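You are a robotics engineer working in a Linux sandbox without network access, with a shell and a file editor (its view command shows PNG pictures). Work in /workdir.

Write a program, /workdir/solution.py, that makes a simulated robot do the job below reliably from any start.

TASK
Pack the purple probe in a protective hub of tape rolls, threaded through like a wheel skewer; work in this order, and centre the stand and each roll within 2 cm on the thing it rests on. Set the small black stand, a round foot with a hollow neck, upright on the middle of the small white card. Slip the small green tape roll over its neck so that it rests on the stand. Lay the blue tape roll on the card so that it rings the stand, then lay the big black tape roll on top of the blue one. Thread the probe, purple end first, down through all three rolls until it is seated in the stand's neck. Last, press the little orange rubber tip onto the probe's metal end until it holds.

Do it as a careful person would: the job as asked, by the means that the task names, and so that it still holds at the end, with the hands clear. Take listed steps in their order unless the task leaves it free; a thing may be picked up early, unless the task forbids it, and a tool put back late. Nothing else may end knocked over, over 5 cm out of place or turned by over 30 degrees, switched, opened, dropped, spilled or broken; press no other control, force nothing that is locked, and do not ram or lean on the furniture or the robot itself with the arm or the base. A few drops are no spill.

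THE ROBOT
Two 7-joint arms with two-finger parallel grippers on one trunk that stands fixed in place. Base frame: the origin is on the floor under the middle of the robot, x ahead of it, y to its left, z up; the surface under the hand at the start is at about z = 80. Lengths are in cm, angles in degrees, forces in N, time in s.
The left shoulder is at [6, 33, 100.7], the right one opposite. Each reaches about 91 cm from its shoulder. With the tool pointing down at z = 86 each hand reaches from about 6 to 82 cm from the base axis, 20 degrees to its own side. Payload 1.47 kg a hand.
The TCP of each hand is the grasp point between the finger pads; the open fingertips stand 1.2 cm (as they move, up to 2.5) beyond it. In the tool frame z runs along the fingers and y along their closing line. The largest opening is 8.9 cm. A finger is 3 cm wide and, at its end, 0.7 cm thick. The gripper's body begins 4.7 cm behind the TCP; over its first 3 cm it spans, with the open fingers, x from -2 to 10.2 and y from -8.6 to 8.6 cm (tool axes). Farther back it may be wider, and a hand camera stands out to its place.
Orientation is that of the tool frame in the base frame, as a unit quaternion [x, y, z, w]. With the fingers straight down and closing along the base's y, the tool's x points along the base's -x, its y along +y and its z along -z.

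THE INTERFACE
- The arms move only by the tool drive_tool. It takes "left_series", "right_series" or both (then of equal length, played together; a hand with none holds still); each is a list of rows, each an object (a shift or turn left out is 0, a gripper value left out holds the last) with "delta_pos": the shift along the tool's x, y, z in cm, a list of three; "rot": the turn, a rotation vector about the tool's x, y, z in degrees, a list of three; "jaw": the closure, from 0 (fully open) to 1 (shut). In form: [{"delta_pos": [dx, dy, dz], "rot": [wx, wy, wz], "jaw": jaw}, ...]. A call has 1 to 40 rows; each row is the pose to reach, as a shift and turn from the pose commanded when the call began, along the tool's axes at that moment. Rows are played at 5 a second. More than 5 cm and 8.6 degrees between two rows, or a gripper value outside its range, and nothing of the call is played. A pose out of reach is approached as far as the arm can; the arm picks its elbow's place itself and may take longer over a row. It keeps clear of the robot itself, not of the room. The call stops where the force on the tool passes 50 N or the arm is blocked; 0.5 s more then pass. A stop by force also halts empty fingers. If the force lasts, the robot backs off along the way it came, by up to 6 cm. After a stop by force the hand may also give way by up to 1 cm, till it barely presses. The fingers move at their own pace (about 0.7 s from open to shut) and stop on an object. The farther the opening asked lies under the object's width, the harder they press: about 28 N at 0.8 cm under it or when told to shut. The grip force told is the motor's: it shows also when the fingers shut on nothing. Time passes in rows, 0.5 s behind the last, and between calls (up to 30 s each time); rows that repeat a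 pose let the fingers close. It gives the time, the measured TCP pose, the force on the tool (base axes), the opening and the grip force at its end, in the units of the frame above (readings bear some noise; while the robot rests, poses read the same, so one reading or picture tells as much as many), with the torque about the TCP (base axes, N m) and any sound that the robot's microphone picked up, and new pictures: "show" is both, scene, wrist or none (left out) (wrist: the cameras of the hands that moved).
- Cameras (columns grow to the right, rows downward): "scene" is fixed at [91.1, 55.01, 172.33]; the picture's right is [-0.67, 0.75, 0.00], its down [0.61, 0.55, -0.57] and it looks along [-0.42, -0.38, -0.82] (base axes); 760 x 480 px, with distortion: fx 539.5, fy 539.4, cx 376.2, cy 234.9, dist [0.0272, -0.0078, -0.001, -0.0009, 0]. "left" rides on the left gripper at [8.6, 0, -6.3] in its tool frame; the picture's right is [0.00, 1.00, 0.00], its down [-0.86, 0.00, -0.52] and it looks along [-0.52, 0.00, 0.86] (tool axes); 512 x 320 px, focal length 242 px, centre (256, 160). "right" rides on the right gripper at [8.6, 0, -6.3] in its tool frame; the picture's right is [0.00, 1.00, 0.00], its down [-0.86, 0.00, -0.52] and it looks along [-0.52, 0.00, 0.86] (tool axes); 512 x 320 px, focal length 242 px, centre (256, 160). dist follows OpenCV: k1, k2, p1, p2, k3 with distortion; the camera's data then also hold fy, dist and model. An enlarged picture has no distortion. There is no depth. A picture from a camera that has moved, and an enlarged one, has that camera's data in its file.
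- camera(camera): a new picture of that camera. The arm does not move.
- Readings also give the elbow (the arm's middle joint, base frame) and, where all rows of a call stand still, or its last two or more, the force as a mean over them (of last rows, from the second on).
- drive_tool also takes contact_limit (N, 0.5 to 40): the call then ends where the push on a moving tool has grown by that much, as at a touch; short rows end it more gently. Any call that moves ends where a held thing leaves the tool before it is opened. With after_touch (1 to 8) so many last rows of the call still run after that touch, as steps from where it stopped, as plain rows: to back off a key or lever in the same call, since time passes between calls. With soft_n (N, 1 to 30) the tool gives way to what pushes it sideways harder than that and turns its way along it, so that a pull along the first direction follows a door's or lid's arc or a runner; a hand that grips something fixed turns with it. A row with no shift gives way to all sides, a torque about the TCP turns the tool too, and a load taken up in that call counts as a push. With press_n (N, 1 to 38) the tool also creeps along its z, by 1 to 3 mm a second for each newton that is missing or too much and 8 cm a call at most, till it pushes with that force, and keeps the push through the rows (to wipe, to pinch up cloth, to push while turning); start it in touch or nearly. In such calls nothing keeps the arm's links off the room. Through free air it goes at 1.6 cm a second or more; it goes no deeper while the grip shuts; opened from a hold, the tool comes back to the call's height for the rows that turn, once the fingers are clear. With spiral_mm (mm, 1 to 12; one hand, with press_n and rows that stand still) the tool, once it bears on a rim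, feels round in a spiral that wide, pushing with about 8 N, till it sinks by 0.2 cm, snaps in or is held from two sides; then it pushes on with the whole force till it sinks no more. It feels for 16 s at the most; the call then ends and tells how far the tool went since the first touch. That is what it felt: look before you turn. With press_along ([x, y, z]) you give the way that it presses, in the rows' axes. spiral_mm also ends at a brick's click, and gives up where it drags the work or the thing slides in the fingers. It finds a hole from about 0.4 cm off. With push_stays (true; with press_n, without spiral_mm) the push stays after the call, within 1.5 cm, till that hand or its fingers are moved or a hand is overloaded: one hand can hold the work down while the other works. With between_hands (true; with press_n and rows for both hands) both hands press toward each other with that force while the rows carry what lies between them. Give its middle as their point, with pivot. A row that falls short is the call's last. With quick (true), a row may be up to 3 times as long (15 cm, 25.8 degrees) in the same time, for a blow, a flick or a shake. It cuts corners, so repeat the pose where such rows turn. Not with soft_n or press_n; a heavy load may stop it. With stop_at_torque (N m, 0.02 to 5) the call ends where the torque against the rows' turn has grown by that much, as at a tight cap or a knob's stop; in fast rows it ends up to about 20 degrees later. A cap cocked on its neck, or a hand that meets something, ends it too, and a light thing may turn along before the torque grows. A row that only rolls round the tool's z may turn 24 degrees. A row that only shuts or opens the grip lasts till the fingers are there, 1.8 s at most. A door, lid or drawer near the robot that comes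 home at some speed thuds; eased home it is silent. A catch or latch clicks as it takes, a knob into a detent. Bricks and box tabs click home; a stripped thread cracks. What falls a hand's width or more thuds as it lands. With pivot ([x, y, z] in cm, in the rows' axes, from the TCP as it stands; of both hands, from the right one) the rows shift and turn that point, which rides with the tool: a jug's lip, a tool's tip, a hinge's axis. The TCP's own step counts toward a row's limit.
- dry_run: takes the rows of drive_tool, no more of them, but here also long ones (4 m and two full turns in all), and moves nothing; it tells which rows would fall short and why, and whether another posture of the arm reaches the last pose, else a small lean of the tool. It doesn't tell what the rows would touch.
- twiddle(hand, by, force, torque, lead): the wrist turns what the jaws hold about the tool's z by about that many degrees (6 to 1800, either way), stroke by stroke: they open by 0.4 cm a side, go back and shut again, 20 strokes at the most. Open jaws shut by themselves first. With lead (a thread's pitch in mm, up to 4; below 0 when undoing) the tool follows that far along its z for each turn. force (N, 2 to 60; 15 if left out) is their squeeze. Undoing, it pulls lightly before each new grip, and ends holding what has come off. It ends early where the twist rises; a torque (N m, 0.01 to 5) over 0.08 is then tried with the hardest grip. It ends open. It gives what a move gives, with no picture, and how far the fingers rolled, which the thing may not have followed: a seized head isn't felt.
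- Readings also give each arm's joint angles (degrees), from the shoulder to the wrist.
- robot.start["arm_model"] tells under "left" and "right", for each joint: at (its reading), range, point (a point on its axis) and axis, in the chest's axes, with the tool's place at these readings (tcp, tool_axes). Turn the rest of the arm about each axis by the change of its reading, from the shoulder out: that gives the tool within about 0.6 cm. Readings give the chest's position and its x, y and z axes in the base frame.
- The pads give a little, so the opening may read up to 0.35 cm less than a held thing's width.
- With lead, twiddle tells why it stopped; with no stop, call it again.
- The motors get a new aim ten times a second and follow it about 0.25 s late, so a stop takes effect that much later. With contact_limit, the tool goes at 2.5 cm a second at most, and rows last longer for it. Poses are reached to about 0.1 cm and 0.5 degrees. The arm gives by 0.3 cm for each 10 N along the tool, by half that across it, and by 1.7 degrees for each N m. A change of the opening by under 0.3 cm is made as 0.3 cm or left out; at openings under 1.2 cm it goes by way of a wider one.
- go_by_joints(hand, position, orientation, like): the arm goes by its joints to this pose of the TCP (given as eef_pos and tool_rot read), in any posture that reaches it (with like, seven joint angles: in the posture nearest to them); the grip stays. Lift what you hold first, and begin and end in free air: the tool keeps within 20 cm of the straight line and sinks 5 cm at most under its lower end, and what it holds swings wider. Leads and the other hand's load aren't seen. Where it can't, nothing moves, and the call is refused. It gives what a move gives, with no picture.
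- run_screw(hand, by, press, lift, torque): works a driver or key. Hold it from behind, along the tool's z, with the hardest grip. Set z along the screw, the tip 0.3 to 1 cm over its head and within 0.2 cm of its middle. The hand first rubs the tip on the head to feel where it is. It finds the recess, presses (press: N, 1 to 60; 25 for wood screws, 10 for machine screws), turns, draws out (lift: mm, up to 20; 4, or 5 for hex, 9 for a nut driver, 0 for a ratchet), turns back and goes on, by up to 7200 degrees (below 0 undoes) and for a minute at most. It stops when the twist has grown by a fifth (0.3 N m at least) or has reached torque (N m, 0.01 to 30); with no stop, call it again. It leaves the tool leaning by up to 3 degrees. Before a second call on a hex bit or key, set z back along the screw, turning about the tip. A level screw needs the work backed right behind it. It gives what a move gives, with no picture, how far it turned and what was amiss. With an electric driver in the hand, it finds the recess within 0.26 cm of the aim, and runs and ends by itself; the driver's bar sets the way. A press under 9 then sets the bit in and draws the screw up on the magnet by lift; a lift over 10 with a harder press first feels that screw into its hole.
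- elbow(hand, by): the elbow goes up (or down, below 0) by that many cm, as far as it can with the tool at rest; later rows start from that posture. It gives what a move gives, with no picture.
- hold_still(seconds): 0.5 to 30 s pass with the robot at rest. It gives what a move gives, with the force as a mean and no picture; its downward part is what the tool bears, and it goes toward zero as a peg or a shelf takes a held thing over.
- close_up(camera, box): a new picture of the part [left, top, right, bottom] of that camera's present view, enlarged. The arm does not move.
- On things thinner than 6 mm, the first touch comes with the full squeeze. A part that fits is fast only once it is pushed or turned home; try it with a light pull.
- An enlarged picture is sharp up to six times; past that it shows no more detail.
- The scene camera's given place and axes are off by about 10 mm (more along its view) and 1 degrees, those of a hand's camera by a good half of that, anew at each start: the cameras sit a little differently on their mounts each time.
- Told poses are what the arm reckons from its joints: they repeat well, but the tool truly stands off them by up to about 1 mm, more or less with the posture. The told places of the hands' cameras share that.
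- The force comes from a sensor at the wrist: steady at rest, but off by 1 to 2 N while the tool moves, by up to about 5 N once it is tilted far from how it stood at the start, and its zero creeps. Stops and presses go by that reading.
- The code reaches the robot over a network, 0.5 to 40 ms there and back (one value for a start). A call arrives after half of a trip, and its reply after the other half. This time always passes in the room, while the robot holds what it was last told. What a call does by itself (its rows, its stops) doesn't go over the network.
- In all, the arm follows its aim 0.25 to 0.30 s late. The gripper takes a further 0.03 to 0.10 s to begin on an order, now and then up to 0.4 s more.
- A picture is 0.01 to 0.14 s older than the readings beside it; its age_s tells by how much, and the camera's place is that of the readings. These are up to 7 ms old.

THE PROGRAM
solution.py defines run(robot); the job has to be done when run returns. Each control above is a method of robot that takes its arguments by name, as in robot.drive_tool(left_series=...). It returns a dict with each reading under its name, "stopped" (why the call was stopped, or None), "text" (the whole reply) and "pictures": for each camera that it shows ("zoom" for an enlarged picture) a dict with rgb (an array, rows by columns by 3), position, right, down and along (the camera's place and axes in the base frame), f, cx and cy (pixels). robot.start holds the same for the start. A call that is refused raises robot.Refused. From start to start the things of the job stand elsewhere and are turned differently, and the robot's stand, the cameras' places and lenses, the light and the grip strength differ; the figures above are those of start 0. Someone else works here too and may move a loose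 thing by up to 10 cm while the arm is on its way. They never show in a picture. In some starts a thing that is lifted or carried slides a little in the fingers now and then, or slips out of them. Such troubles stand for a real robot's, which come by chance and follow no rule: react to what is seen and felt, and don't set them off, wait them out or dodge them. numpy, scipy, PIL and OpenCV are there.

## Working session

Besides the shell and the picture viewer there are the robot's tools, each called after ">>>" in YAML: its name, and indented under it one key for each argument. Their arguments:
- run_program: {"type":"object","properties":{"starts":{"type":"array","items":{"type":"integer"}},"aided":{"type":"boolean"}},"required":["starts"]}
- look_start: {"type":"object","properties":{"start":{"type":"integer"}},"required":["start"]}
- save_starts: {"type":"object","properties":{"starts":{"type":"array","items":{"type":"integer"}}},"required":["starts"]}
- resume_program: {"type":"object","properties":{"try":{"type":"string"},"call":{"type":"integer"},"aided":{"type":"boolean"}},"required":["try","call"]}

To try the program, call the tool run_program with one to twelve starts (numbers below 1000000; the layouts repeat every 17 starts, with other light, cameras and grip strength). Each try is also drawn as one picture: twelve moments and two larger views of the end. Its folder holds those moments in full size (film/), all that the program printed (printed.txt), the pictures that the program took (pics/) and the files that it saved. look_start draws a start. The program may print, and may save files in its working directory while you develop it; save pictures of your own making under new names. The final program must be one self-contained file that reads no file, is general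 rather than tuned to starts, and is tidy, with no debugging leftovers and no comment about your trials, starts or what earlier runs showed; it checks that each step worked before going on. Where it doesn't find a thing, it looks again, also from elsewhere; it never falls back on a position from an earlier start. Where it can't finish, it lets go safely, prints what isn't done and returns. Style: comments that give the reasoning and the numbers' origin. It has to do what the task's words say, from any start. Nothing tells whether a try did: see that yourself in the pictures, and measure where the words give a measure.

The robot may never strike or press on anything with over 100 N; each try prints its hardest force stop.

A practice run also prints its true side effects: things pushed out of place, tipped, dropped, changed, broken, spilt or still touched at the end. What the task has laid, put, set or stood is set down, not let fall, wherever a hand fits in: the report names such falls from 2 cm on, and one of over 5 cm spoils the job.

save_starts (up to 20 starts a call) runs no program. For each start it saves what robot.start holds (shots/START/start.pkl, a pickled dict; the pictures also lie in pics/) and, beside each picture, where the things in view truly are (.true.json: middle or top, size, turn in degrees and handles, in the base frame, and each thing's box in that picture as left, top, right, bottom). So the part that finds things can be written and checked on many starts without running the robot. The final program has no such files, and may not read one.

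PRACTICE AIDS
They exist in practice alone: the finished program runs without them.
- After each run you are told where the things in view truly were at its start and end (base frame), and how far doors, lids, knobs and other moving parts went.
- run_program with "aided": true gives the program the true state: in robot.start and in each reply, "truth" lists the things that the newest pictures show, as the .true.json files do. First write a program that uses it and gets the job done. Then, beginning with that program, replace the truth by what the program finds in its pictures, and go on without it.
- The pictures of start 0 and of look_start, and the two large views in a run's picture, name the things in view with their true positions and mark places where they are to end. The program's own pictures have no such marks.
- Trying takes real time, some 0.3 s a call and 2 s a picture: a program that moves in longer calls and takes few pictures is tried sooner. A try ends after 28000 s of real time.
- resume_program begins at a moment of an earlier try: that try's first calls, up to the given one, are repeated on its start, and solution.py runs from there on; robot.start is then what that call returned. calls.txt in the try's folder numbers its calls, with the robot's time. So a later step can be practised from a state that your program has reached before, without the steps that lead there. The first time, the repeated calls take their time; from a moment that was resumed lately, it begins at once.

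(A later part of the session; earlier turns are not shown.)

View /workdir/pics/a.png

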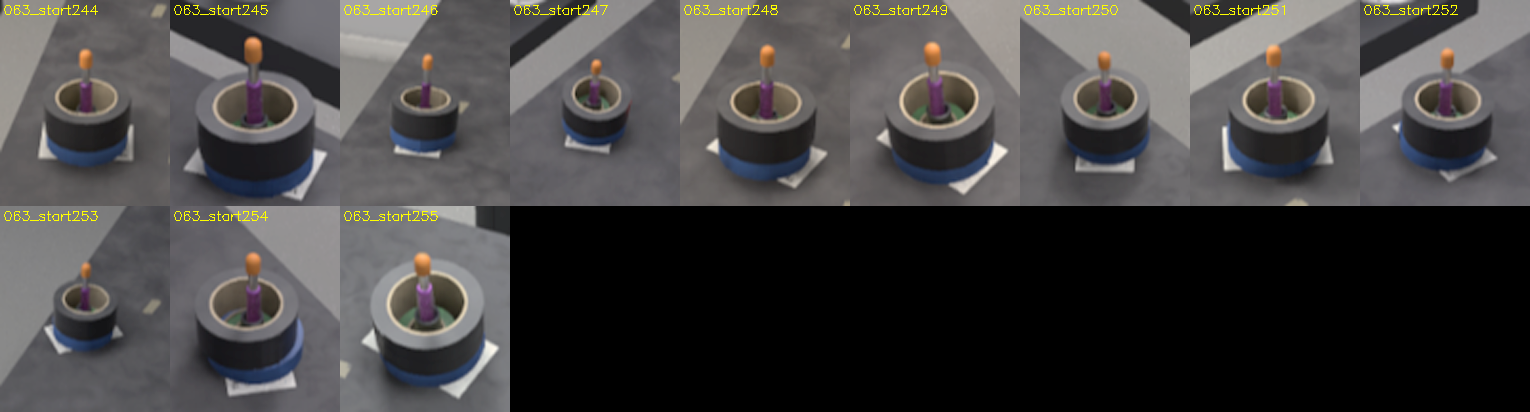

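>>> run_program:
  starts: [256,257,258,259,260,261,262,263,264,265,266,267]

```text
start 256: the program ran to its end; ended at 399 s after 202 calls; force stops 0; side effects: none; picture: runs/064_start256/film.png
truly, at the start (base frame, cm): probe stand middle [57.3, 3.0, 82.7], turned -107.0 degrees; test log card middle [47.8, -10.4, 80.0], turned 160.0 degrees; insulating tape middle [38.9, 8.6, 80.9], turned -64.0 degrees; masking tape middle [51.0, 20.3, 81.2], turned 100.0 degrees; duct tape middle [49.0, -53.9, 82.4], turned -165.0 degrees; touch probe middle [40.6, -20.0, 80.8], turned -90.0 degrees; probe stand well top [57.3, 3.0, 80.8], turned -107.0 degrees; rubber tip middle [58.0, -12.0, 81.1], turned -90.0 degrees; meter switch middle [66.3, -26.7, 85.7], turned to 60.0 degrees (shut 0.0, open 60.0); plus jog button middle [64.2, 27.3, 85.6], slid to -0.0 (shut 0.0, open 0.4); log button middle [63.7, -33.5, 85.2], slid to -0.0 (shut 0.0, open 0.4); stop knob middle [69.3, 24.9, 87.9], slid to 0.0 (shut 0.0, open 0.8); tare button middle [67.5, -31.3, 85.2], slid to -0.0 (shut 0.0, open 0.4); clear button middle [67.5, -35.7, 85.2], slid to -0.0 (shut 0.0, open 0.4)
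truly, at the end (base frame, cm): probe stand middle [47.8, -10.4, 82.8], turned -113.0 degrees; test log card middle [47.8, -10.4, 80.0], turned 160.0 degrees; insulating tape middle [48.1, -10.4, 82.3], turned -65.0 degrees; masking tape middle [47.6, -10.5, 81.3], turned 101.0 degrees; duct tape middle [47.6, -10.5, 85.0], turned -157.0 degrees; touch probe middle [48.0, -10.3, 87.3], turned -137.0 degrees; probe stand well top [47.8, -10.4, 80.9], turned -113.0 degrees; go button middle [64.2, 43.7, 85.6], slid to -0.0 (shut 0.0, open 0.4); home button middle [64.2, 39.7, 85.6], slid to -0.0 (shut 0.0, open 0.4); sweep button middle [64.2, 35.7, 85.6], slid to -0.0 (shut 0.0, open 0.4); 20 g test weight middle [64.0, -51.3, 81.9], turned -90.0 degrees; 50 g test weight middle [64.0, -54.1, 82.2], turned -90.0 degrees; log button middle [63.7, -33.5, 85.2], slid to -0.0 (shut 0.0, open 0.4); unit dial middle [66.3, -40.3, 85.7], turned to -40.0 degrees (shut -40.0, open 40.0); 100 g test weight middle [64.0, -57.5, 82.6], turned -90.0 degrees; rubber tip middle [48.0, -10.3, 93.8], turned -69.0 degrees
truly, parts that move: meter switch turns from 0 (shut) to 60 (open) degrees: 60 at the start, 60 to 60 on the way, 60 at the end; plus jog button slides from 0 (shut) to 4 (open) mm: -0 at the start, -0 to -0 on the way, -0 at the end; log button slides from 0 (shut) to 4 (open) mm: -0 at the start, -0 to -0 on the way, -0 at the end; stop knob slides from 0 (shut) to 8 (open) mm: 0 at the start, 0 to 0 on the way, 0 at the end; tare button slides from 0 (shut) to 4 (open) mm: -0 at the start, -0 to -0 on the way, -0 at the end; clear button slides from 0 (shut) to 4 (open) mm: -0 at the start, -0 to -0 on the way, -0 at the end; go button slides from 0 (shut) to 4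 (open) mm: -0 at the start, -0 to -0 on the way, -0 at the end; home button slides from 0 (shut) to 4 (open) mm: -0 at the start, -0 to -0 on the way, -0 at the end
set the stand on the card: done
slip the green roll over its neck: done
lay the blue roll round the stand: done
lay the black roll on the blue one: done
the probe slipped out of the fingers; trying again
seat the probe in the neck: done
press the rubber tip onto the probe: done
All steps are done.

start 257: the program ran to its end; ended at 414 s after 200 calls; force stops 0; side effects: none; picture: runs/064_start257/film.png
truly, at the start (base frame, cm): probe stand middle [72.5, 26.4, 82.8], turned 88.0 degrees; test log card middle [44.8, 9.5, 80.0], turned -179.0 degrees; insulating tape middle [62.5, 11.2, 80.9], turned -23.0 degrees; masking tape middle [49.4, 27.8, 81.2], turned 111.0 degrees; duct tape middle [45.7, -44.0, 82.4], turned -84.0 degrees; touch probe middle [45.6, -10.0, 80.8], turned -90.0 degrees; probe stand well top [72.6, 26.4, 80.9], turned 88.0 degrees; rubber tip middle [63.0, -2.0, 81.1], turned -90.0 degrees; meter switch middle [71.3, -16.7, 85.7], turned to 60.0 degrees (shut 0.0, open 60.0); log button middle [68.7, -23.5, 85.2], slid to -0.0 (shut 0.0, open 0.4); tare button middle [72.5, -21.3, 85.2], slid to -0.0 (shut 0.0, open 0.4); clear button middle [72.5, -25.7, 85.2], slid to -0.0 (shut 0.0, open 0.4); unit dial middle [71.3, -30.3, 85.7], turned to -40.0 degrees (shut -40.0, open 40.0); plus jog button middle [69.2, 37.3, 85.6], slid to -0.0 (shut 0.0, open 0.4); minus jog button middle [69.2, 41.3, 85.6], slid to -0.0 (shut 0.0, open 0.4); stop knob middle [74.3, 34.9, 87.9], slid to 0.0 (shut 0.0, open 0.8)
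truly, at the end (base frame, cm): probe stand middle [44.8, 9.5, 82.8], turned 88.0 degrees; test log card middle [44.8, 9.5, 80.0], turned -179.0 degrees; insulating tape middle [45.0, 9.3, 82.3], turned -13.0 degrees; masking tape middle [44.8, 9.7, 81.3], turned 110.0 degrees; duct tape middle [44.8, 9.8, 85.0], turned -91.0 degrees; touch probe middle [44.8, 9.7, 87.3], turned -131.0 degrees; probe stand well top [44.8, 9.5, 80.9], turned 88.0 degrees; rubber tip middle [44.8, 9.7, 93.8], turned -96.0 degrees
truly, parts that move: meter switch turns from 0 (shut) to 60 (open) degrees: 60 at the start, 60 to 60 on the way, 60 at the end; log button slides from 0 (shut) to 4 (open) mm: -0 at the start, -0 to -0 on the way, -0 at the end; tare button slides from 0 (shut) to 4 (open) mm: -0 at the start, -0 to -0 on the way, -0 at the end; clear button slides from 0 (shut) to 4 (open) mm: -0 at the start, -0 to -0 on the way, -0 at the end; unit dial turns from -40 (shut) to 40 (open) degrees: -40 at the start, -40 to -40 on the way, -40 at the end; plus jog button slides from 0 (shut) to 4 (open) mm: -0 at the start, -0 to -0 on the way, -0 at the end; minus jog button slides from 0 (shut) to 4 (open) mm: -0 at the start, -0 to -0 on the way, -0 at the end; stop knob slides from 0 (shut) to 8 (open) mm: 0 at the start, 0 to 0 on the way, 0 at the end
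set the stand on the card: done
slip the green roll over its neck: not yet
slip the green roll over its neck: done
lay the blue roll round the stand: done
lay the black roll on the blue one: done
seat the probe in the neck: done
press the rubber tip onto the probe: done
All steps are done.

start 258: the program ran to its end; ended at 348 s after 175 calls; force stops 0; side effects: none; picture: runs/064_start258/film.png
truly, at the start (base frame, cm): probe stand middle [61.9, 7.3, 82.7], turned 26.0 degrees; test log card middle [39.9, -3.5, 80.0], turned 28.0 degrees; insulating tape middle [38.7, 9.3, 80.9], turned 133.0 degrees; masking tape middle [54.2, 35.9, 81.2], turned 4.0 degrees; duct tape middle [43.7, -39.3, 82.4], turned -167.0 degrees; touch probe middle [40.6, -15.0, 80.8], turned -90.0 degrees; probe stand well top [61.9, 7.3, 80.8], turned 26.0 degrees; plus jog button middle [64.2, 32.3, 85.6], slid to -0.0 (shut 0.0, open 0.4); minus jog button middle [64.2, 36.3, 85.6], slid to -0.0 (shut 0.0, open 0.4); stop knob middle [69.3, 29.9, 87.9], slid to 0.0 (shut 0.0, open 0.8); rubber tip middle [58.0, -7.0, 81.1], turned -90.0 degrees; sweep button middle [64.2, 40.7, 85.6], slid to -0.0 (shut 0.0, open 0.4); home button middle [64.2, 44.7, 85.6], slid to -0.0 (shut 0.0, open 0.4); meter switch middle [66.3, -21.7, 85.7], turned to 60.0 degrees (shut 0.0, open 60.0); log button middle [63.7, -28.5, 85.2], slid to -0.0 (shut 0.0, open 0.4); angle dial middle [73.1, 35.7, 86.1], turned to 120.0 degrees (shut -120.0, open 120.0)
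truly, at the end (base frame, cm): probe stand middle [40.0, -3.7, 82.8], turned 21.0 degrees; test log card middle [39.9, -3.5, 80.0], turned 28.0 degrees; insulating tape middle [40.3, -3.8, 82.3], turned 134.0 degrees; masking tape middle [39.8, -3.6, 81.3], turned 5.0 degrees; duct tape middle [40.3, -3.1, 85.0], turned -161.0 degrees; touch probe middle [39.8, -3.7, 87.3], turned -50.0 degrees; home button middle [64.2, 44.7, 85.6], slid to -0.0 (shut 0.0, open 0.4); sweep button middle [64.2, 40.7, 85.6], slid to -0.0 (shut 0.0, open 0.4); minus jog button middle [64.2, 36.3, 85.6], slid to -0.0 (shut 0.0, open 0.4); 100 g test weight middle [64.0, -52.5, 82.6], turned -90.0 degrees; 50 g test weight middle [64.0, -49.1, 82.2], turned -90.0 degrees; 20 g test weight middle [64.0, -46.3, 81.9], turned -90.0 degrees; 200 g test weight middle [64.0, -56.5, 83.1], turned -90.0 degrees; weight block middle [64.0, -51.9, 80.8], turned -90.0 degrees; plus jog button middle [64.2, 32.3, 85.6], slid to -0.0 (shut 0.0, open 0.4); unit dial middle [66.3, -35.3, 85.7], turned to -40.0 degrees (shut -40.0, open 40.0)
truly, parts that move: plus jog button slides from 0 (shut) to 4 (open) mm: -0 at the start, -0 to -0 on the way, -0 at the end; minus jog button slides from 0 (shut) to 4 (open) mm: -0 at the start, -0 to -0 on the way, -0 at the end; stop knob slides from 0 (shut) to 8 (open) mm: 0 at the start, 0 to 0 on the way, 0 at the end; sweep button slides from 0 (shut) to 4 (open) mm: -0 at the start, -0 to -0 on the way, -0 at the end; home button slides from 0 (shut) to 4 (open) mm: -0 at the start, -0 to -0 on the way, -0 at the end; meter switch turns from 0 (shut) to 60 (open) degrees: 60 at the start, 60 to 60 on the way, 60 at the end; log button slides from 0 (shut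) to 4 (open) mm: -0 at the start, -0 to -0 on the way, -0 at the end; angle dial turns from -120 (shut) to 120 (open) degrees: 120 at the start, 120 to 120 on the way, 120 at the end
set the stand on the card: done
slip the green roll over its neck: done
lay the blue roll round the stand: done
lay the black roll on the blue one: done
seat the probe in the neck: done
press the rubber tip onto the probe: done
All steps are done.

start 259: the program ran to its end; ended at 353 s after 179 calls; force stops 0; side effects: none; picture: runs/064_start259/film.png
truly, at the start (base frame, cm): probe stand middle [63.0, 12.7, 82.7], turned -66.0 degrees; test log card middle [46.6, 4.4, 80.0], turned 107.0 degrees; insulating tape middle [55.6, 28.4, 80.9], turned -40.0 degrees; masking tape middle [49.6, 43.9, 81.2], turned -132.0 degrees; duct tape middle [48.5, -19.3, 82.4], turned -82.0 degrees; touch probe middle [40.6, -10.0, 80.8], turned -90.0 degrees; probe stand well top [63.0, 12.7, 80.8], turned -66.0 degrees; rubber tip middle [58.0, -2.0, 81.1], turned -90.0 degrees; meter switch middle [66.3, -16.7, 85.7], turned to 60.0 degrees (shut 0.0, open 60.0); log button middle [63.7, -23.5, 85.2], slid to -0.0 (shut 0.0, open 0.4); tare button middle [67.5, -21.3, 85.2], slid to -0.0 (shut 0.0, open 0.4); clear button middle [67.5, -25.7, 85.2], slid to -0.0 (shut 0.0, open 0.4); unit dial middle [66.3, -30.3, 85.7], turned to -40.0 degrees (shut -40.0, open 40.0); plus jog button middle [64.2, 37.3, 85.6], slid to -0.0 (shut 0.0, open 0.4)
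truly, at the end (base frame, cm): probe stand middle [46.9, 4.3, 82.8], turned -63.0 degrees; test log card middle [46.6, 4.4, 80.0], turned 107.0 degrees; insulating tape middle [47.2, 4.3, 82.3], turned -31.0 degrees; masking tape middle [46.7, 4.3, 81.3], turned -131.0 degrees; duct tape middle [47.1, 4.7, 85.0], turned -80.0 degrees; touch probe middle [46.7, 4.2, 87.3], turned -44.0 degrees; home button middle [64.2, 49.7, 85.6], slid to -0.0 (shut 0.0, open 0.4); sweep button middle [64.2, 45.7, 85.6], slid to -0.0 (shut 0.0, open 0.4); go button middle [64.2, 53.7, 85.6], slid to -0.0 (shut 0.0, open 0.4); minus jog button middle [64.2, 41.3, 85.6], slid to -0.0 (shut 0.0, open 0.4); plus jog button middle [64.2, 37.3, 85.6], slid to -0.0 (shut 0.0, open 0.4); 500 g test weight middle [63.5, -60.0, 83.1], turned -90.0 degrees; weight block middle [64.0, -46.9, 80.8], turned -90.0 degrees; speed dial middle [68.9, 47.3, 86.1], turned to 40.0 degrees (shut -40.0, open 40.0); drive switch middle [68.9, 53.3, 86.1], turned to 60.0 degrees (shut 0.0, open 60.0)
truly, parts that move: meter switch turns from 0 (shut) to 60 (open) degrees: 60 at the start, 60 to 60 on the way, 60 at the end; log button slides from 0 (shut) to 4 (open) mm: -0 at the start, -0 to -0 on the way, -0 at the end; tare button slides from 0 (shut) to 4 (open) mm: -0 at the start, -0 to -0 on the way, -0 at the end; clear button slides from 0 (shut) to 4 (open) mm: -0 at the start, -0 to -0 on the way, -0 at the end; unit dial turns from -40 (shut) to 40 (open) degrees: -40 at the start, -40 to -40 on the way, -40 at the end; plus jog button slides from 0 (shut) to 4 (open) mm: -0 at the start, -0 to -0 on the way, -0 at the end; stop knob slides from 0 (shut) to 8 (open) mm: 0 at the start, 0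 to 0 on the way, 0 at the end; minus jog button slides from 0 (shut) to 4 (open) mm: -0 at the start, -0 to -0 on the way, -0 at the end
set the stand on the card: done
slip the green roll over its neck: done
lay the blue roll round the stand: done
lay the black roll on the blue one: done
seat the probe in the neck: done
press the rubber tip onto the probe: done
All steps are done.

start 260: the program ran to its end; ended at 335 s after 168 calls; force stops 0; side effects: none; picture: runs/064_start260/film.png
truly, at the start (base frame, cm): probe stand middle [69.5, -1.4, 82.7], turned 80.0 degrees; test log card middle [51.6, 3.2, 80.0], turned -73.0 degrees; insulating tape middle [62.0, 26.2, 80.9], turned 18.0 degrees; masking tape middle [47.5, 18.0, 81.2], turned -102.0 degrees; duct tape middle [47.7, -31.5, 82.4], turned -128.0 degrees; touch probe middle [45.6, -20.0, 80.8], turned -90.0 degrees; probe stand well top [69.5, -1.4, 80.8], turned 80.0 degrees; plus jog button middle [69.2, 27.3, 85.6], slid to -0.0 (shut 0.0, open 0.4); minus jog button middle [69.2, 31.3, 85.6], slid to -0.0 (shut 0.0, open 0.4); rubber tip middle [63.0, -12.0, 81.1], turned -90.0 degrees; stop knob middle [74.3, 24.9, 87.9], slid to 0.0 (shut 0.0, open 0.8); sweep button middle [69.2, 35.7, 85.6], slid to -0.0 (shut 0.0, open 0.4); home button middle [69.2, 39.7, 85.6], slid to -0.0 (shut 0.0, open 0.4); speed dial middle [73.9, 37.3, 86.1], turned to 40.0 degrees (shut -40.0, open 40.0); go button middle [69.2, 43.7, 85.6], slid to -0.0 (shut 0.0, open 0.4); angle dial middle [78.1, 30.7, 86.1], turned to 120.0 degrees (shut -120.0, open 120.0)
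truly, at the end (base frame, cm): probe stand middle [51.7, 3.1, 82.8], turned 82.0 degrees; test log card middle [51.6, 3.2, 80.0], turned -73.0 degrees; insulating tape middle [52.0, 2.9, 82.3], turned 33.0 degrees; masking tape middle [51.5, 3.3, 81.3], turned -102.0 degrees; duct tape middle [51.9, 3.3, 85.0], turned -127.0 degrees; touch probe middle [51.8, 3.0, 87.3], turned -27.0 degrees
truly, parts that move: plus jog button slides from 0 (shut) to 4 (open) mm: -0 at the start, -0 to -0 on the way, -0 at the end; minus jog button slides from 0 (shut) to 4 (open) mm: -0 at the start, -0 to -0 on the way, -0 at the end; stop knob slides from 0 (shut) to 8 (open) mm: 0 at the start, 0 to 0 on the way, 0 at the end; sweep button slides from 0 (shut) to 4 (open) mm: -0 at the start, -0 to -0 on the way, -0 at the end; home button slides from 0 (shut) to 4 (open) mm: -0 at the start, -0 to -0 on the way, -0 at the end; speed dial turns from -40 (shut) to 40 (open) degrees: 40 at the start, 40 to 40 on the way, 40 at the end; go button slides from 0 (shut) to 4 (open) mm: -0 at the start, -0 to -0 on the way, -0 at the end; angle dial turns from -120 (shut) to 120 (open) degrees: 120 at the start, 120 to 120 on the way, 120 at the end
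set the stand on the card: done
slip the green roll over its neck: done
lay the blue roll round the stand: done
lay the black roll on the blue one: done
seat the probe in the neck: done
press the rubber tip onto the probe: done
All steps are done.

start 261: the program ran to its end; ended at 538 s after 264 calls; force stops 0; side effects: none; picture: runs/064_start261/film.png
truly, at the start (base frame, cm): probe stand middle [66.1, 2.2, 82.7], turned 19.0 degrees; test log card middle [44.3, -7.4, 80.0], turned -172.0 degrees; insulating tape middle [48.5, 12.3, 80.9], turned 50.0 degrees; masking tape middle [50.6, 27.4, 81.2], turned 67.0 degrees; duct tape middle [38.9, -46.9, 82.4], turned 93.0 degrees; touch probe middle [40.6, -15.0, 80.8], turned -90.0 degrees; probe stand well top [66.1, 2.2, 80.8], turned 19.0 degrees; log button middle [63.7, -28.5, 85.2], slid to -0.0 (shut 0.0, open 0.4); meter switch middle [66.3, -21.7, 85.7], turned to 60.0 degrees (shut 0.0, open 60.0); rubber tip middle [58.0, -7.0, 81.1], turned -90.0 degrees; tare button middle [67.5, -26.3, 85.2], slid to -0.0 (shut 0.0, open 0.4); clear button middle [67.5, -30.7, 85.2], slid to -0.0 (shut 0.0, open 0.4); unit dial middle [66.3, -35.3, 85.7], turned to -40.0 degrees (shut -40.0, open 40.0); 20 g test weight middle [64.0, -46.3, 81.9], turned -90.0 degrees; 50 g test weight middle [64.0, -49.1, 82.2], turned -90.0 degrees; plus jog button middle [64.2, 32.3, 85.6], slid to -0.0 (shut 0.0, open 0.4)
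truly, at the end (base frame, cm): probe stand middle [44.3, -7.4, 82.8], turned 16.0 degrees; test log card middle [44.3, -7.4, 80.0], turned -172.0 degrees; insulating tape middle [44.6, -7.3, 82.3], turned 49.0 degrees; masking tape middle [44.0, -7.6, 81.3], turned 57.0 degrees; duct tape middle [44.7, -7.0, 85.0], turned 100.0 degrees; touch probe middle [44.3, -7.5, 87.3], turned -13.0 degrees; 100 g test weight middle [64.0, -52.5, 82.6], turned -90.0 degrees; 50 g test weight middle [64.0, -49.1, 82.2], turned -90.0 degrees; 20 g test weight middle [64.0, -46.3, 81.9], turned -90.0 degrees; 200 g test weight middle [64.0, -56.5, 83.1], turned -90.0 degrees; weight block middle [64.0, -51.9, 80.8], turned -90.0 degrees; unit dial middle [66.3, -35.3, 85.7], turned to -40.0 degrees (shut -40.0, open 40.0)
truly, parts that move: log button slides from 0 (shut) to 4 (open) mm: -0 at the start, -0 to -0 on the way, -0 at the end; meter switch turns from 0 (shut) to 60 (open) degrees: 60 at the start, 60 to 60 on the way, 60 at the end; tare button slides from 0 (shut) to 4 (open) mm: -0 at the start, -0 to -0 on the way, -0 at the end; clear button slides from 0 (shut) to 4 (open) mm: -0 at the start, -0 to -0 on the way, -0 at the end; unit dial turns from -40 (shut) to 40 (open) degrees: -40 at the start, -40 to -40 on the way, -40 at the end; plus jog button slides from 0 (shut) to 4 (open) mm: -0 at the start, -0 to -0 on the way, -0 at the end; go button slides from 0 (shut) to 4 (open) mm: -0 at the start, -0 to -0 on the way, -0 at the end; home button slides from 0 (shut) to 4 (open) mm: -0 at the start, -0 to -0 on the way, -0 at the end
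set the stand on the card: done
slip the green roll over its neck: done
lay the blue roll round the stand: not yet
lay the blue roll round the stand: done
lay the black roll on the blue one: done
the probe slipped out of the fingers; trying again
the probe slipped out of the fingers; trying again
seat the probe in the neck: done
press the rubber tip onto the probe: done
All steps are done.

start 262: the program ran to its end; ended at 321 s after 159 calls; force stops 0; side effects: none; picture: runs/064_start262/film.png
truly, at the start (base frame, cm): probe stand middle [62.0, 6.7, 82.7], turned 70.0 degrees; test log card middle [41.4, -2.7, 80.0], turned -73.0 degrees; insulating tape middle [46.2, 16.0, 80.9], turned -137.0 degrees; masking tape middle [44.0, 35.7, 81.2], turned 147.0 degrees; duct tape middle [50.1, -46.1, 82.4], turned -144.0 degrees; touch probe middle [40.6, -20.0, 80.8], turned -90.0 degrees; probe stand well top [62.0, 6.7, 80.8], turned 70.0 degrees; plus jog button middle [64.2, 27.3, 85.6], slid to -0.0 (shut 0.0, open 0.4); minus jog button middle [64.2, 31.3, 85.6], slid to -0.0 (shut 0.0, open 0.4); stop knob middle [69.3, 24.9, 87.9], slid to 0.0 (shut 0.0, open 0.8); rubber tip middle [58.0, -12.0, 81.1], turned -90.0 degrees; sweep button middle [64.2, 35.7, 85.6], slid to -0.0 (shut 0.0, open 0.4); speed dial middle [68.9, 37.3, 86.1], turned to 40.0 degrees (shut -40.0, open 40.0); meter switch middle [66.3, -26.7, 85.7], turned to 60.0 degrees (shut 0.0, open 60.0); angle dial middle [73.1, 30.7, 86.1], turned to 120.0 degrees (shut -120.0, open 120.0); go button middle [64.2, 43.7, 85.6], slid to -0.0 (shut 0.0, open 0.4)
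truly, at the end (base frame, cm): probe stand middle [41.5, -2.7, 82.8], turned 77.0 degrees; test log card middle [41.4, -2.7, 80.0], turned -73.0 degrees; insulating tape middle [41.2, -2.6, 82.3], turned -144.0 degrees; masking tape middle [41.8, -2.9, 81.3], turned 150.0 degrees; duct tape middle [41.8, -2.8, 85.0], turned -140.0 degrees; touch probe middle [41.5, -2.9, 87.3], turned -58.0 degrees; go button middle [64.2, 43.7, 85.6], slid to -0.0 (shut 0.0, open 0.4); home button middle [64.2, 39.7, 85.6], slid to -0.0 (shut 0.0, open 0.4); sweep button middle [64.2, 35.7, 85.6], slid to -0.0 (shut 0.0, open 0.4); 20 g test weight middle [64.0, -51.3, 81.9], turned -90.0 degrees; 50 g test weight middle [64.0, -54.1, 82.2], turned -90.0 degrees; log button middle [63.7, -33.5, 85.2], slid to -0.0 (shut 0.0, open 0.4); unit dial middle [66.3, -40.3, 85.7], turned to -40.0 degrees (shut -40.0, open 40.0); 100 g test weight middle [64.0, -57.5, 82.6], turned -90.0 degrees; minus jog button middle [64.2, 31.3, 85.6], slid to -0.0 (shut 0.0, open 0.4); 200 g test weight middle [64.0, -61.5, 83.1], turned -90.0 degrees
truly, parts that move: plus jog button slides from 0 (shut) to 4 (open) mm: -0 at the start, -0 to -0 on the way, -0 at the end; minus jog button slides from 0 (shut) to 4 (open) mm: -0 at the start, -0 to -0 on the way, -0 at the end; stop knob slides from 0 (shut) to 8 (open) mm: 0 at the start, 0 to 0 on the way, 0 at the end; sweep button slides from 0 (shut) to 4 (open) mm: -0 at the start, -0 to -0 on the way, -0 at the end; speed dial turns from -40 (shut) to 40 (open) degrees: 40 at the start, 40 to 40 on the way, 40 at the end; meter switch turns from 0 (shut) to 60 (open) degrees: 60 at the start, 60 to 60 on the way, 60 at the end; angle dial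 turns from -120 (shut) to 120 (open) degrees: 120 at the start, 120 to 120 on the way, 120 at the end; go button slides from 0 (shut) to 4 (open) mm: -0 at the start, -0 to -0 on the way, -0 at the end
set the stand on the card: done
slip the green roll over its neck: done
lay the blue roll round the stand: done
lay the black roll on the blue one: done
seat the probe in the neck: done
press the rubber tip onto the probe: done
All steps are done.

start 263: the program ran to its end; ended at 401 s after 192 calls; force stops 0; side effects: none; picture: runs/064_start263/film.png
truly, at the start (base frame, cm): probe stand middle [75.1, -7.0, 82.7], turned 80.0 degrees; test log card middle [56.0, 23.0, 80.0], turned 97.0 degrees; insulating tape middle [56.2, 12.5, 80.9], turned -169.0 degrees; masking tape middle [51.2, 43.7, 81.2], turned 15.0 degrees; duct tape middle [53.8, -44.5, 82.4], turned -139.0 degrees; touch probe middle [50.6, -10.0, 80.8], turned -90.0 degrees; probe stand well top [75.1, -7.0, 80.8], turned 80.0 degrees; rubber tip middle [68.0, -2.0, 81.1], turned -90.0 degrees; plus jog button middle [74.2, 37.3, 85.6], slid to -0.0 (shut 0.0, open 0.4); minus jog button middle [74.2, 41.3, 85.6], slid to -0.0 (shut 0.0, open 0.4); stop knob middle [79.3, 34.9, 87.9], slid to 0.0 (shut 0.0, open 0.8); log button middle [73.7, -23.5, 85.2], slid to -0.0 (shut 0.0, open 0.4); meter switch middle [76.3, -16.7, 85.7], turned to 60.0 degrees (shut 0.0, open 60.0)
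truly, at the end (base frame, cm): probe stand middle [56.1, 23.2, 82.8], turned 123.0 degrees; test log card middle [56.0, 23.0, 80.0], turned 97.0 degrees; insulating tape middle [56.2, 23.4, 82.3], turned -171.0 degrees; masking tape middle [56.0, 22.8, 81.3], turned 12.0 degrees; duct tape middle [56.0, 22.8, 85.0], turned -151.0 degrees; touch probe middle [56.2, 23.1, 87.3], turned -166.0 degrees; probe stand well top [56.1, 23.2, 80.9], turned 123.0 degrees; rubber tip middle [56.2, 23.1, 93.8], turned -83.0 degrees
truly, parts that move: plus jog button slides from 0 (shut) to 4 (open) mm: -0 at the start, -0 to -0 on the way, -0 at the end; minus jog button slides from 0 (shut) to 4 (open) mm: -0 at the start, -0 to -0 on the way, -0 at the end; stop knob slides from 0 (shut) to 8 (open) mm: 0 at the start, 0 to 0 on the way, 0 at the end; log button slides from 0 (shut) to 4 (open) mm: -0 at the start, -0 to -0 on the way, -0 at the end; meter switch turns from 0 (shut) to 60 (open) degrees: 60 at the start, 60 to 60 on the way, 60 at the end; angle dial turns from -120 (shut) to 120 (open) degrees: 120 at the start, 120 to 120 on the way, 120 at the end; turntable turns from 0 (shut) to 90 (open) degrees: 90 at the start, 90 to 90 on the way, 90 at the end; sweep button slides from 0 (shut) to 4 (open) mm: -0 at the start, -0 to -0 on the way, -0 at the end
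set the stand on the card: done
slip the green roll over its neck: done
lay the blue roll round the stand: not yet
lay the blue roll round the stand: done
lay the black roll on the blue one: done
seat the probe in the neck: done
press the rubber tip onto the probe: done
All steps are done.

start 264: the program ran to its end; ended at 378 s after 181 calls; force stops 0; side effects: none; picture: runs/064_start264/film.png
truly, at the start (base frame, cm): probe stand middle [66.8, 2.8, 82.7], turned -78.0 degrees; test log card middle [44.8, 9.9, 80.0], turned 121.0 degrees; insulating tape middle [53.6, 37.5, 80.9], turned -33.0 degrees; masking tape middle [38.4, 48.5, 81.2], turned 101.0 degrees; duct tape middle [50.0, -43.6, 82.4], turned 119.0 degrees; touch probe middle [40.6, -15.0, 80.8], turned -90.0 degrees; probe stand well top [66.8, 2.8, 80.8], turned -78.0 degrees; rubber tip middle [58.0, -7.0, 81.1], turned -90.0 degrees; meter switch middle [66.3, -21.7, 85.7], turned to 60.0 degrees (shut 0.0, open 60.0); log button middle [63.7, -28.5, 85.2], slid to -0.0 (shut 0.0, open 0.4); tare button middle [67.5, -26.3, 85.2], slid to -0.0 (shut 0.0, open 0.4); plus jog button middle [64.2, 32.3, 85.6], slid to -0.0 (shut 0.0, open 0.4); clear button middle [67.5, -30.7, 85.2], slid to -0.0 (shut 0.0, open 0.4); minus jog button middle [64.2, 36.3, 85.6], slid to -0.0 (shut 0.0, open 0.4); stop knob middle [69.3, 29.9, 87.9], slid to 0.0 (shut 0.0, open 0.8); unit dial middle [66.3, -35.3, 85.7], turned to -40.0 degrees (shut -40.0, open 40.0)
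truly, at the end (base frame, cm): probe stand middle [44.9, 10.0, 82.8], turned -72.0 degrees; test log card middle [44.8, 9.9, 80.0], turned 121.0 degrees; insulating tape middle [44.9, 9.9, 82.3], turned -38.0 degrees; masking tape middle [44.8, 10.1, 81.3], turned 107.0 degrees; duct tape middle [44.9, 10.2, 85.0], turned 121.0 degrees; touch probe middle [44.9, 10.0, 87.3], turned -41.0 degrees; probe stand well top [44.9, 10.0, 80.9], turned -72.0 degrees; go button middle [64.2, 48.7, 85.6], slid to -0.0 (shut 0.0, open 0.4); home button middle [64.2, 44.7, 85.6], slid to -0.0 (shut 0.0, open 0.4); sweep button middle [64.2, 40.7, 85.6], slid to -0.0 (shut 0.0, open 0.4); minus jog button middle [64.2, 36.3, 85.6], slid to -0.0 (shut 0.0, open 0.4); 100 g test weight middle [64.0, -52.5, 82.6], turned -90.0 degrees; 50 g test weight middle [64.0, -49.1, 82.2], turned -90.0 degrees; 20 g test weight middle [64.0, -46.3, 81.9], turned -90.0 degrees; 200 g test weight middle [64.0, -56.5, 83.1], turned -90.0 degrees; rubber tip middle [44.9, 10.0, 93.8], turned -88.0 degrees
truly, parts that move: meter switch turns from 0 (shut) to 60 (open) degrees: 60 at the start, 60 to 60 on the way, 60 at the end; log button slides from 0 (shut) to 4 (open) mm: -0 at the start, -0 to -0 on the way, -0 at the end; tare button slides from 0 (shut) to 4 (open) mm: -0 at the start, -0 to -0 on the way, -0 at the end; plus jog button slides from 0 (shut) to 4 (open) mm: -0 at the start, -0 to -0 on the way, -0 at the end; clear button slides from 0 (shut) to 4 (open) mm: -0 at the start, -0 to -0 on the way, -0 at the end; minus jog button slides from 0 (shut) to 4 (open) mm: -0 at the start, -0 to -0 on the way, -0 at the end; stop knob slides from 0 (shut) to 8 (open) mm: 0 at the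 start, 0 to 0 on the way, 0 at the end; unit dial turns from -40 (shut) to 40 (open) degrees: -40 at the start, -40 to -40 on the way, -40 at the end
set the stand on the card: done
slip the green roll over its neck: done
the blue roll slipped out of the fingers; trying again
lay the blue roll round the stand: done
lay the black roll on the blue one: done
seat the probe in the neck: done
press the rubber tip onto the probe: done
All steps are done.

start 265: the program ran to its end; ended at 327 s after 160 calls; force stops 0; side effects: none; picture: runs/064_start265/film.png
truly, at the start (base frame, cm): probe stand middle [69.1, -4.1, 82.7], turned -85.0 degrees; test log card middle [50.0, 6.7, 80.0], turned 163.0 degrees; insulating tape middle [61.0, 24.1, 80.9], turned 175.0 degrees; masking tape middle [60.4, 39.8, 81.2], turned -41.0 degrees; duct tape middle [45.3, -28.6, 82.4], turned 91.0 degrees; touch probe middle [45.6, -10.0, 80.8], turned -90.0 degrees; probe stand well top [69.1, -4.1, 80.8], turned -85.0 degrees; rubber tip middle [63.0, -2.0, 81.1], turned -90.0 degrees; log button middle [68.7, -23.5, 85.2], slid to -0.0 (shut 0.0, open 0.4); meter switch middle [71.3, -16.7, 85.7], turned to 60.0 degrees (shut 0.0, open 60.0)
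truly, at the end (base frame, cm): probe stand middle [50.1, 6.7, 82.8], turned -87.0 degrees; test log card middle [50.0, 6.7, 80.0], turned 163.0 degrees; insulating tape middle [50.3, 6.6, 82.3], turned 172.0 degrees; masking tape middle [49.9, 6.8, 81.3], turned -48.0 degrees; duct tape middle [49.9, 6.9, 85.0], turned 88.0 degrees; touch probe middle [50.2, 6.7, 87.3], turned -42.0 degrees
truly, parts that move: log button slides from 0 (shut) to 4 (open) mm: -0 at the start, -0 to -0 on the way, -0 at the end; meter switch turns from 0 (shut) to 60 (open) degrees: 60 at the start, 60 to 60 on the way, 60 at the end; turntable turns from 0 (shut) to 90 (open) degrees: 90 at the start, 90 to 90 on the way, 90 at the end; force plate slides from 0 (shut) to 0 (open) mm: -0 at the start, -0 to -0 on the way, -0 at the end; tare button slides from 0 (shut) to 4 (open) mm: -0 at the start, -0 to -0 on the way, -0 at the end; stop knob slides from 0 (shut) to 8 (open) mm: 0 at the start, 0 to 0 on the way, 0 at the end; plus jog button slides from 0 (shut) to 4 (open) mm: -0 at the start, -0 to -0 on the way, -0 at the end; minus jog button slides from 0 (shut) to 4 (open) mm: -0 at the start, -0 to -0 on the way, -0 at the end
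set the stand on the card: done
slip the green roll over its neck: done
lay the blue roll round the stand: done
lay the black roll on the blue one: done
seat the probe in the neck: done
press the rubber tip onto the probe: done
All steps are done.

start 266: the program ran to its end; ended at 349 s after 173 calls; force stops 0; side effects: none; picture: runs/064_start266/film.png
truly, at the start (base frame, cm): probe stand middle [65.4, 11.2, 82.7], turned 25.0 degrees; test log card middle [49.3, 12.9, 80.0], turned 113.0 degrees; insulating tape middle [51.7, 27.4, 80.9], turned 19.0 degrees; masking tape middle [54.6, 41.7, 81.2], turned -151.0 degrees; duct tape middle [43.0, -26.0, 82.4], turned -174.0 degrees; touch probe middle [45.6, -15.0, 80.8], turned -90.0 degrees; probe stand well top [65.4, 11.2, 80.8], turned 25.0 degrees; rubber tip middle [63.0, -7.0, 81.1], turned -90.0 degrees; plus jog button middle [69.2, 32.3, 85.6], slid to -0.0 (shut 0.0, open 0.4); minus jog button middle [69.2, 36.3, 85.6], slid to -0.0 (shut 0.0, open 0.4); sweep button middle [69.2, 40.7, 85.6], slid to -0.0 (shut 0.0, open 0.4); stop knob middle [74.3, 29.9, 87.9], slid to 0.0 (shut 0.0, open 0.8); home button middle [69.2, 44.7, 85.6], slid to -0.0 (shut 0.0, open 0.4); meter switch middle [71.3, -21.7, 85.7], turned to 60.0 degrees (shut 0.0, open 60.0); go button middle [69.2, 48.7, 85.6], slid to -0.0 (shut 0.0, open 0.4)
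truly, at the end (base frame, cm): probe stand middle [49.5, 12.9, 82.8], turned 23.0 degrees; test log card middle [49.3, 12.9, 80.0], turned 113.0 degrees; insulating tape middle [49.7, 12.9, 82.3], turned 17.0 degrees; masking tape middle [49.4, 12.9, 81.3], turned -146.0 degrees; duct tape middle [49.9, 13.6, 85.0], turned 180.0 degrees; touch probe middle [49.5, 12.7, 87.3], turned -42.0 degrees; probe stand well top [49.5, 12.9, 80.9], turned 23.0 degrees; rubber tip middle [49.5, 12.7, 93.8], turned -84.0 degrees
truly, parts that move: plus jog button slides from 0 (shut) to 4 (open) mm: -0 at the start, -0 to -0 on the way, -0 at the end; minus jog button slides from 0 (shut) to 4 (open) mm: -0 at the start, -0 to -0 on the way, -0 at the end; sweep button slides from 0 (shut) to 4 (open) mm: -0 at the start, -0 to -0 on the way, -0 at the end; stop knob slides from 0 (shut) to 8 (open) mm: 0 at the start, 0 to 0 on the way, 0 at the end; home button slides from 0 (shut) to 4 (open) mm: -0 at the start, -0 to -0 on the way, -0 at the end; meter switch turns from 0 (shut) to 60 (open) degrees: 60 at the start, 60 to 60 on the way, 60 at the end; go button slides from 0 (shut) to 4 (open) mm: -0 at the start, -0 to -0 on the way, -0 at the end; angle dial turns from -120 (shut) to 120 (open) degrees: 120 at the start, 120 to 120 on the way, 120 at the end
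set the stand on the card: done
slip the green roll over its neck: done
lay the blue roll round the stand: done
lay the black roll on the blue one: done
seat the probe in the neck: done
press the rubber tip onto the probe: done
All steps are done.

start 267: the program ran to its end; ended at 363 s after 176 calls; force stops 0; side effects: none; picture: runs/064_start267/film.png
truly, at the start (base frame, cm): probe stand middle [67.3, 3.0, 82.7], turned -66.0 degrees; test log card middle [49.8, 12.8, 80.0], turned -133.0 degrees; insulating tape middle [65.0, 15.6, 80.9], turned -103.0 degrees; masking tape middle [53.7, 50.0, 81.2], turned 68.0 degrees; duct tape middle [54.4, -41.6, 82.4], turned -105.0 degrees; touch probe middle [50.6, -15.0, 80.8], turned -90.0 degrees; probe stand well top [67.3, 3.0, 80.8], turned -66.0 degrees; plus jog button middle [74.2, 32.3, 85.6], slid to -0.0 (shut 0.0, open 0.4); minus jog button middle [74.2, 36.3, 85.6], slid to -0.0 (shut 0.0, open 0.4); stop knob middle [79.3, 29.9, 87.9], slid to 0.0 (shut 0.0, open 0.8); sweep button middle [74.2, 40.7, 85.6], slid to -0.0 (shut 0.0, open 0.4); rubber tip middle [68.0, -7.0, 81.1], turned -90.0 degrees
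truly, at the end (base frame, cm): probe stand middle [50.0, 13.0, 82.8], turned -61.0 degrees; test log card middle [49.8, 12.8, 80.0], turned -133.0 degrees; insulating tape middle [50.3, 13.2, 82.3], turned -103.0 degrees; masking tape middle [49.9, 12.6, 81.3], turned 66.0 degrees; duct tape middle [50.0, 13.3, 85.0], turned -100.0 degrees; touch probe middle [50.0, 12.8, 87.3], turned -29.0 degrees; probe stand well top [50.0, 13.0, 80.9], turned -61.0 degrees; rubber tip middle [50.0, 12.8, 93.8], turned -98.0 degrees
truly, parts that move: plus jog button slides from 0 (shut) to 4 (open) mm: -0 at the start, -0 to -0 on the way, -0 at the end; minus jog button slides from 0 (shut) to 4 (open) mm: -0 at the start, -0 to -0 on the way, -0 at the end; stop knob slides from 0 (shut) to 8 (open) mm: 0 at the start, 0 to 0 on the way, 0 at the end; sweep button slides from 0 (shut) to 4 (open) mm: -0 at the start, -0 to -0 on the way, -0 at the end; home button slides from 0 (shut) to 4 (open) mm: -0 at the start, -0 to -0 on the way, -0 at the end; angle dial turns from -120 (shut) to 120 (open) degrees: 120 at the start, 120 to 120 on the way, 120 at the end; speed dial turns from -40 (shut) to 40 (open) degrees: 40 at the start, 40 to 40 on the way, 40 at the end; go button slides from 0 (shut) to 4 (open) mm: -0 at the start, -0 to -0 on the way, -0 at the end
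set the stand on the card: done
slip the green roll over its neck: done
lay the blue roll round the stand: done
lay the black roll on the blue one: done
seat the probe in the neck: done
press the rubber tip onto the probe: done
All steps are done.
```

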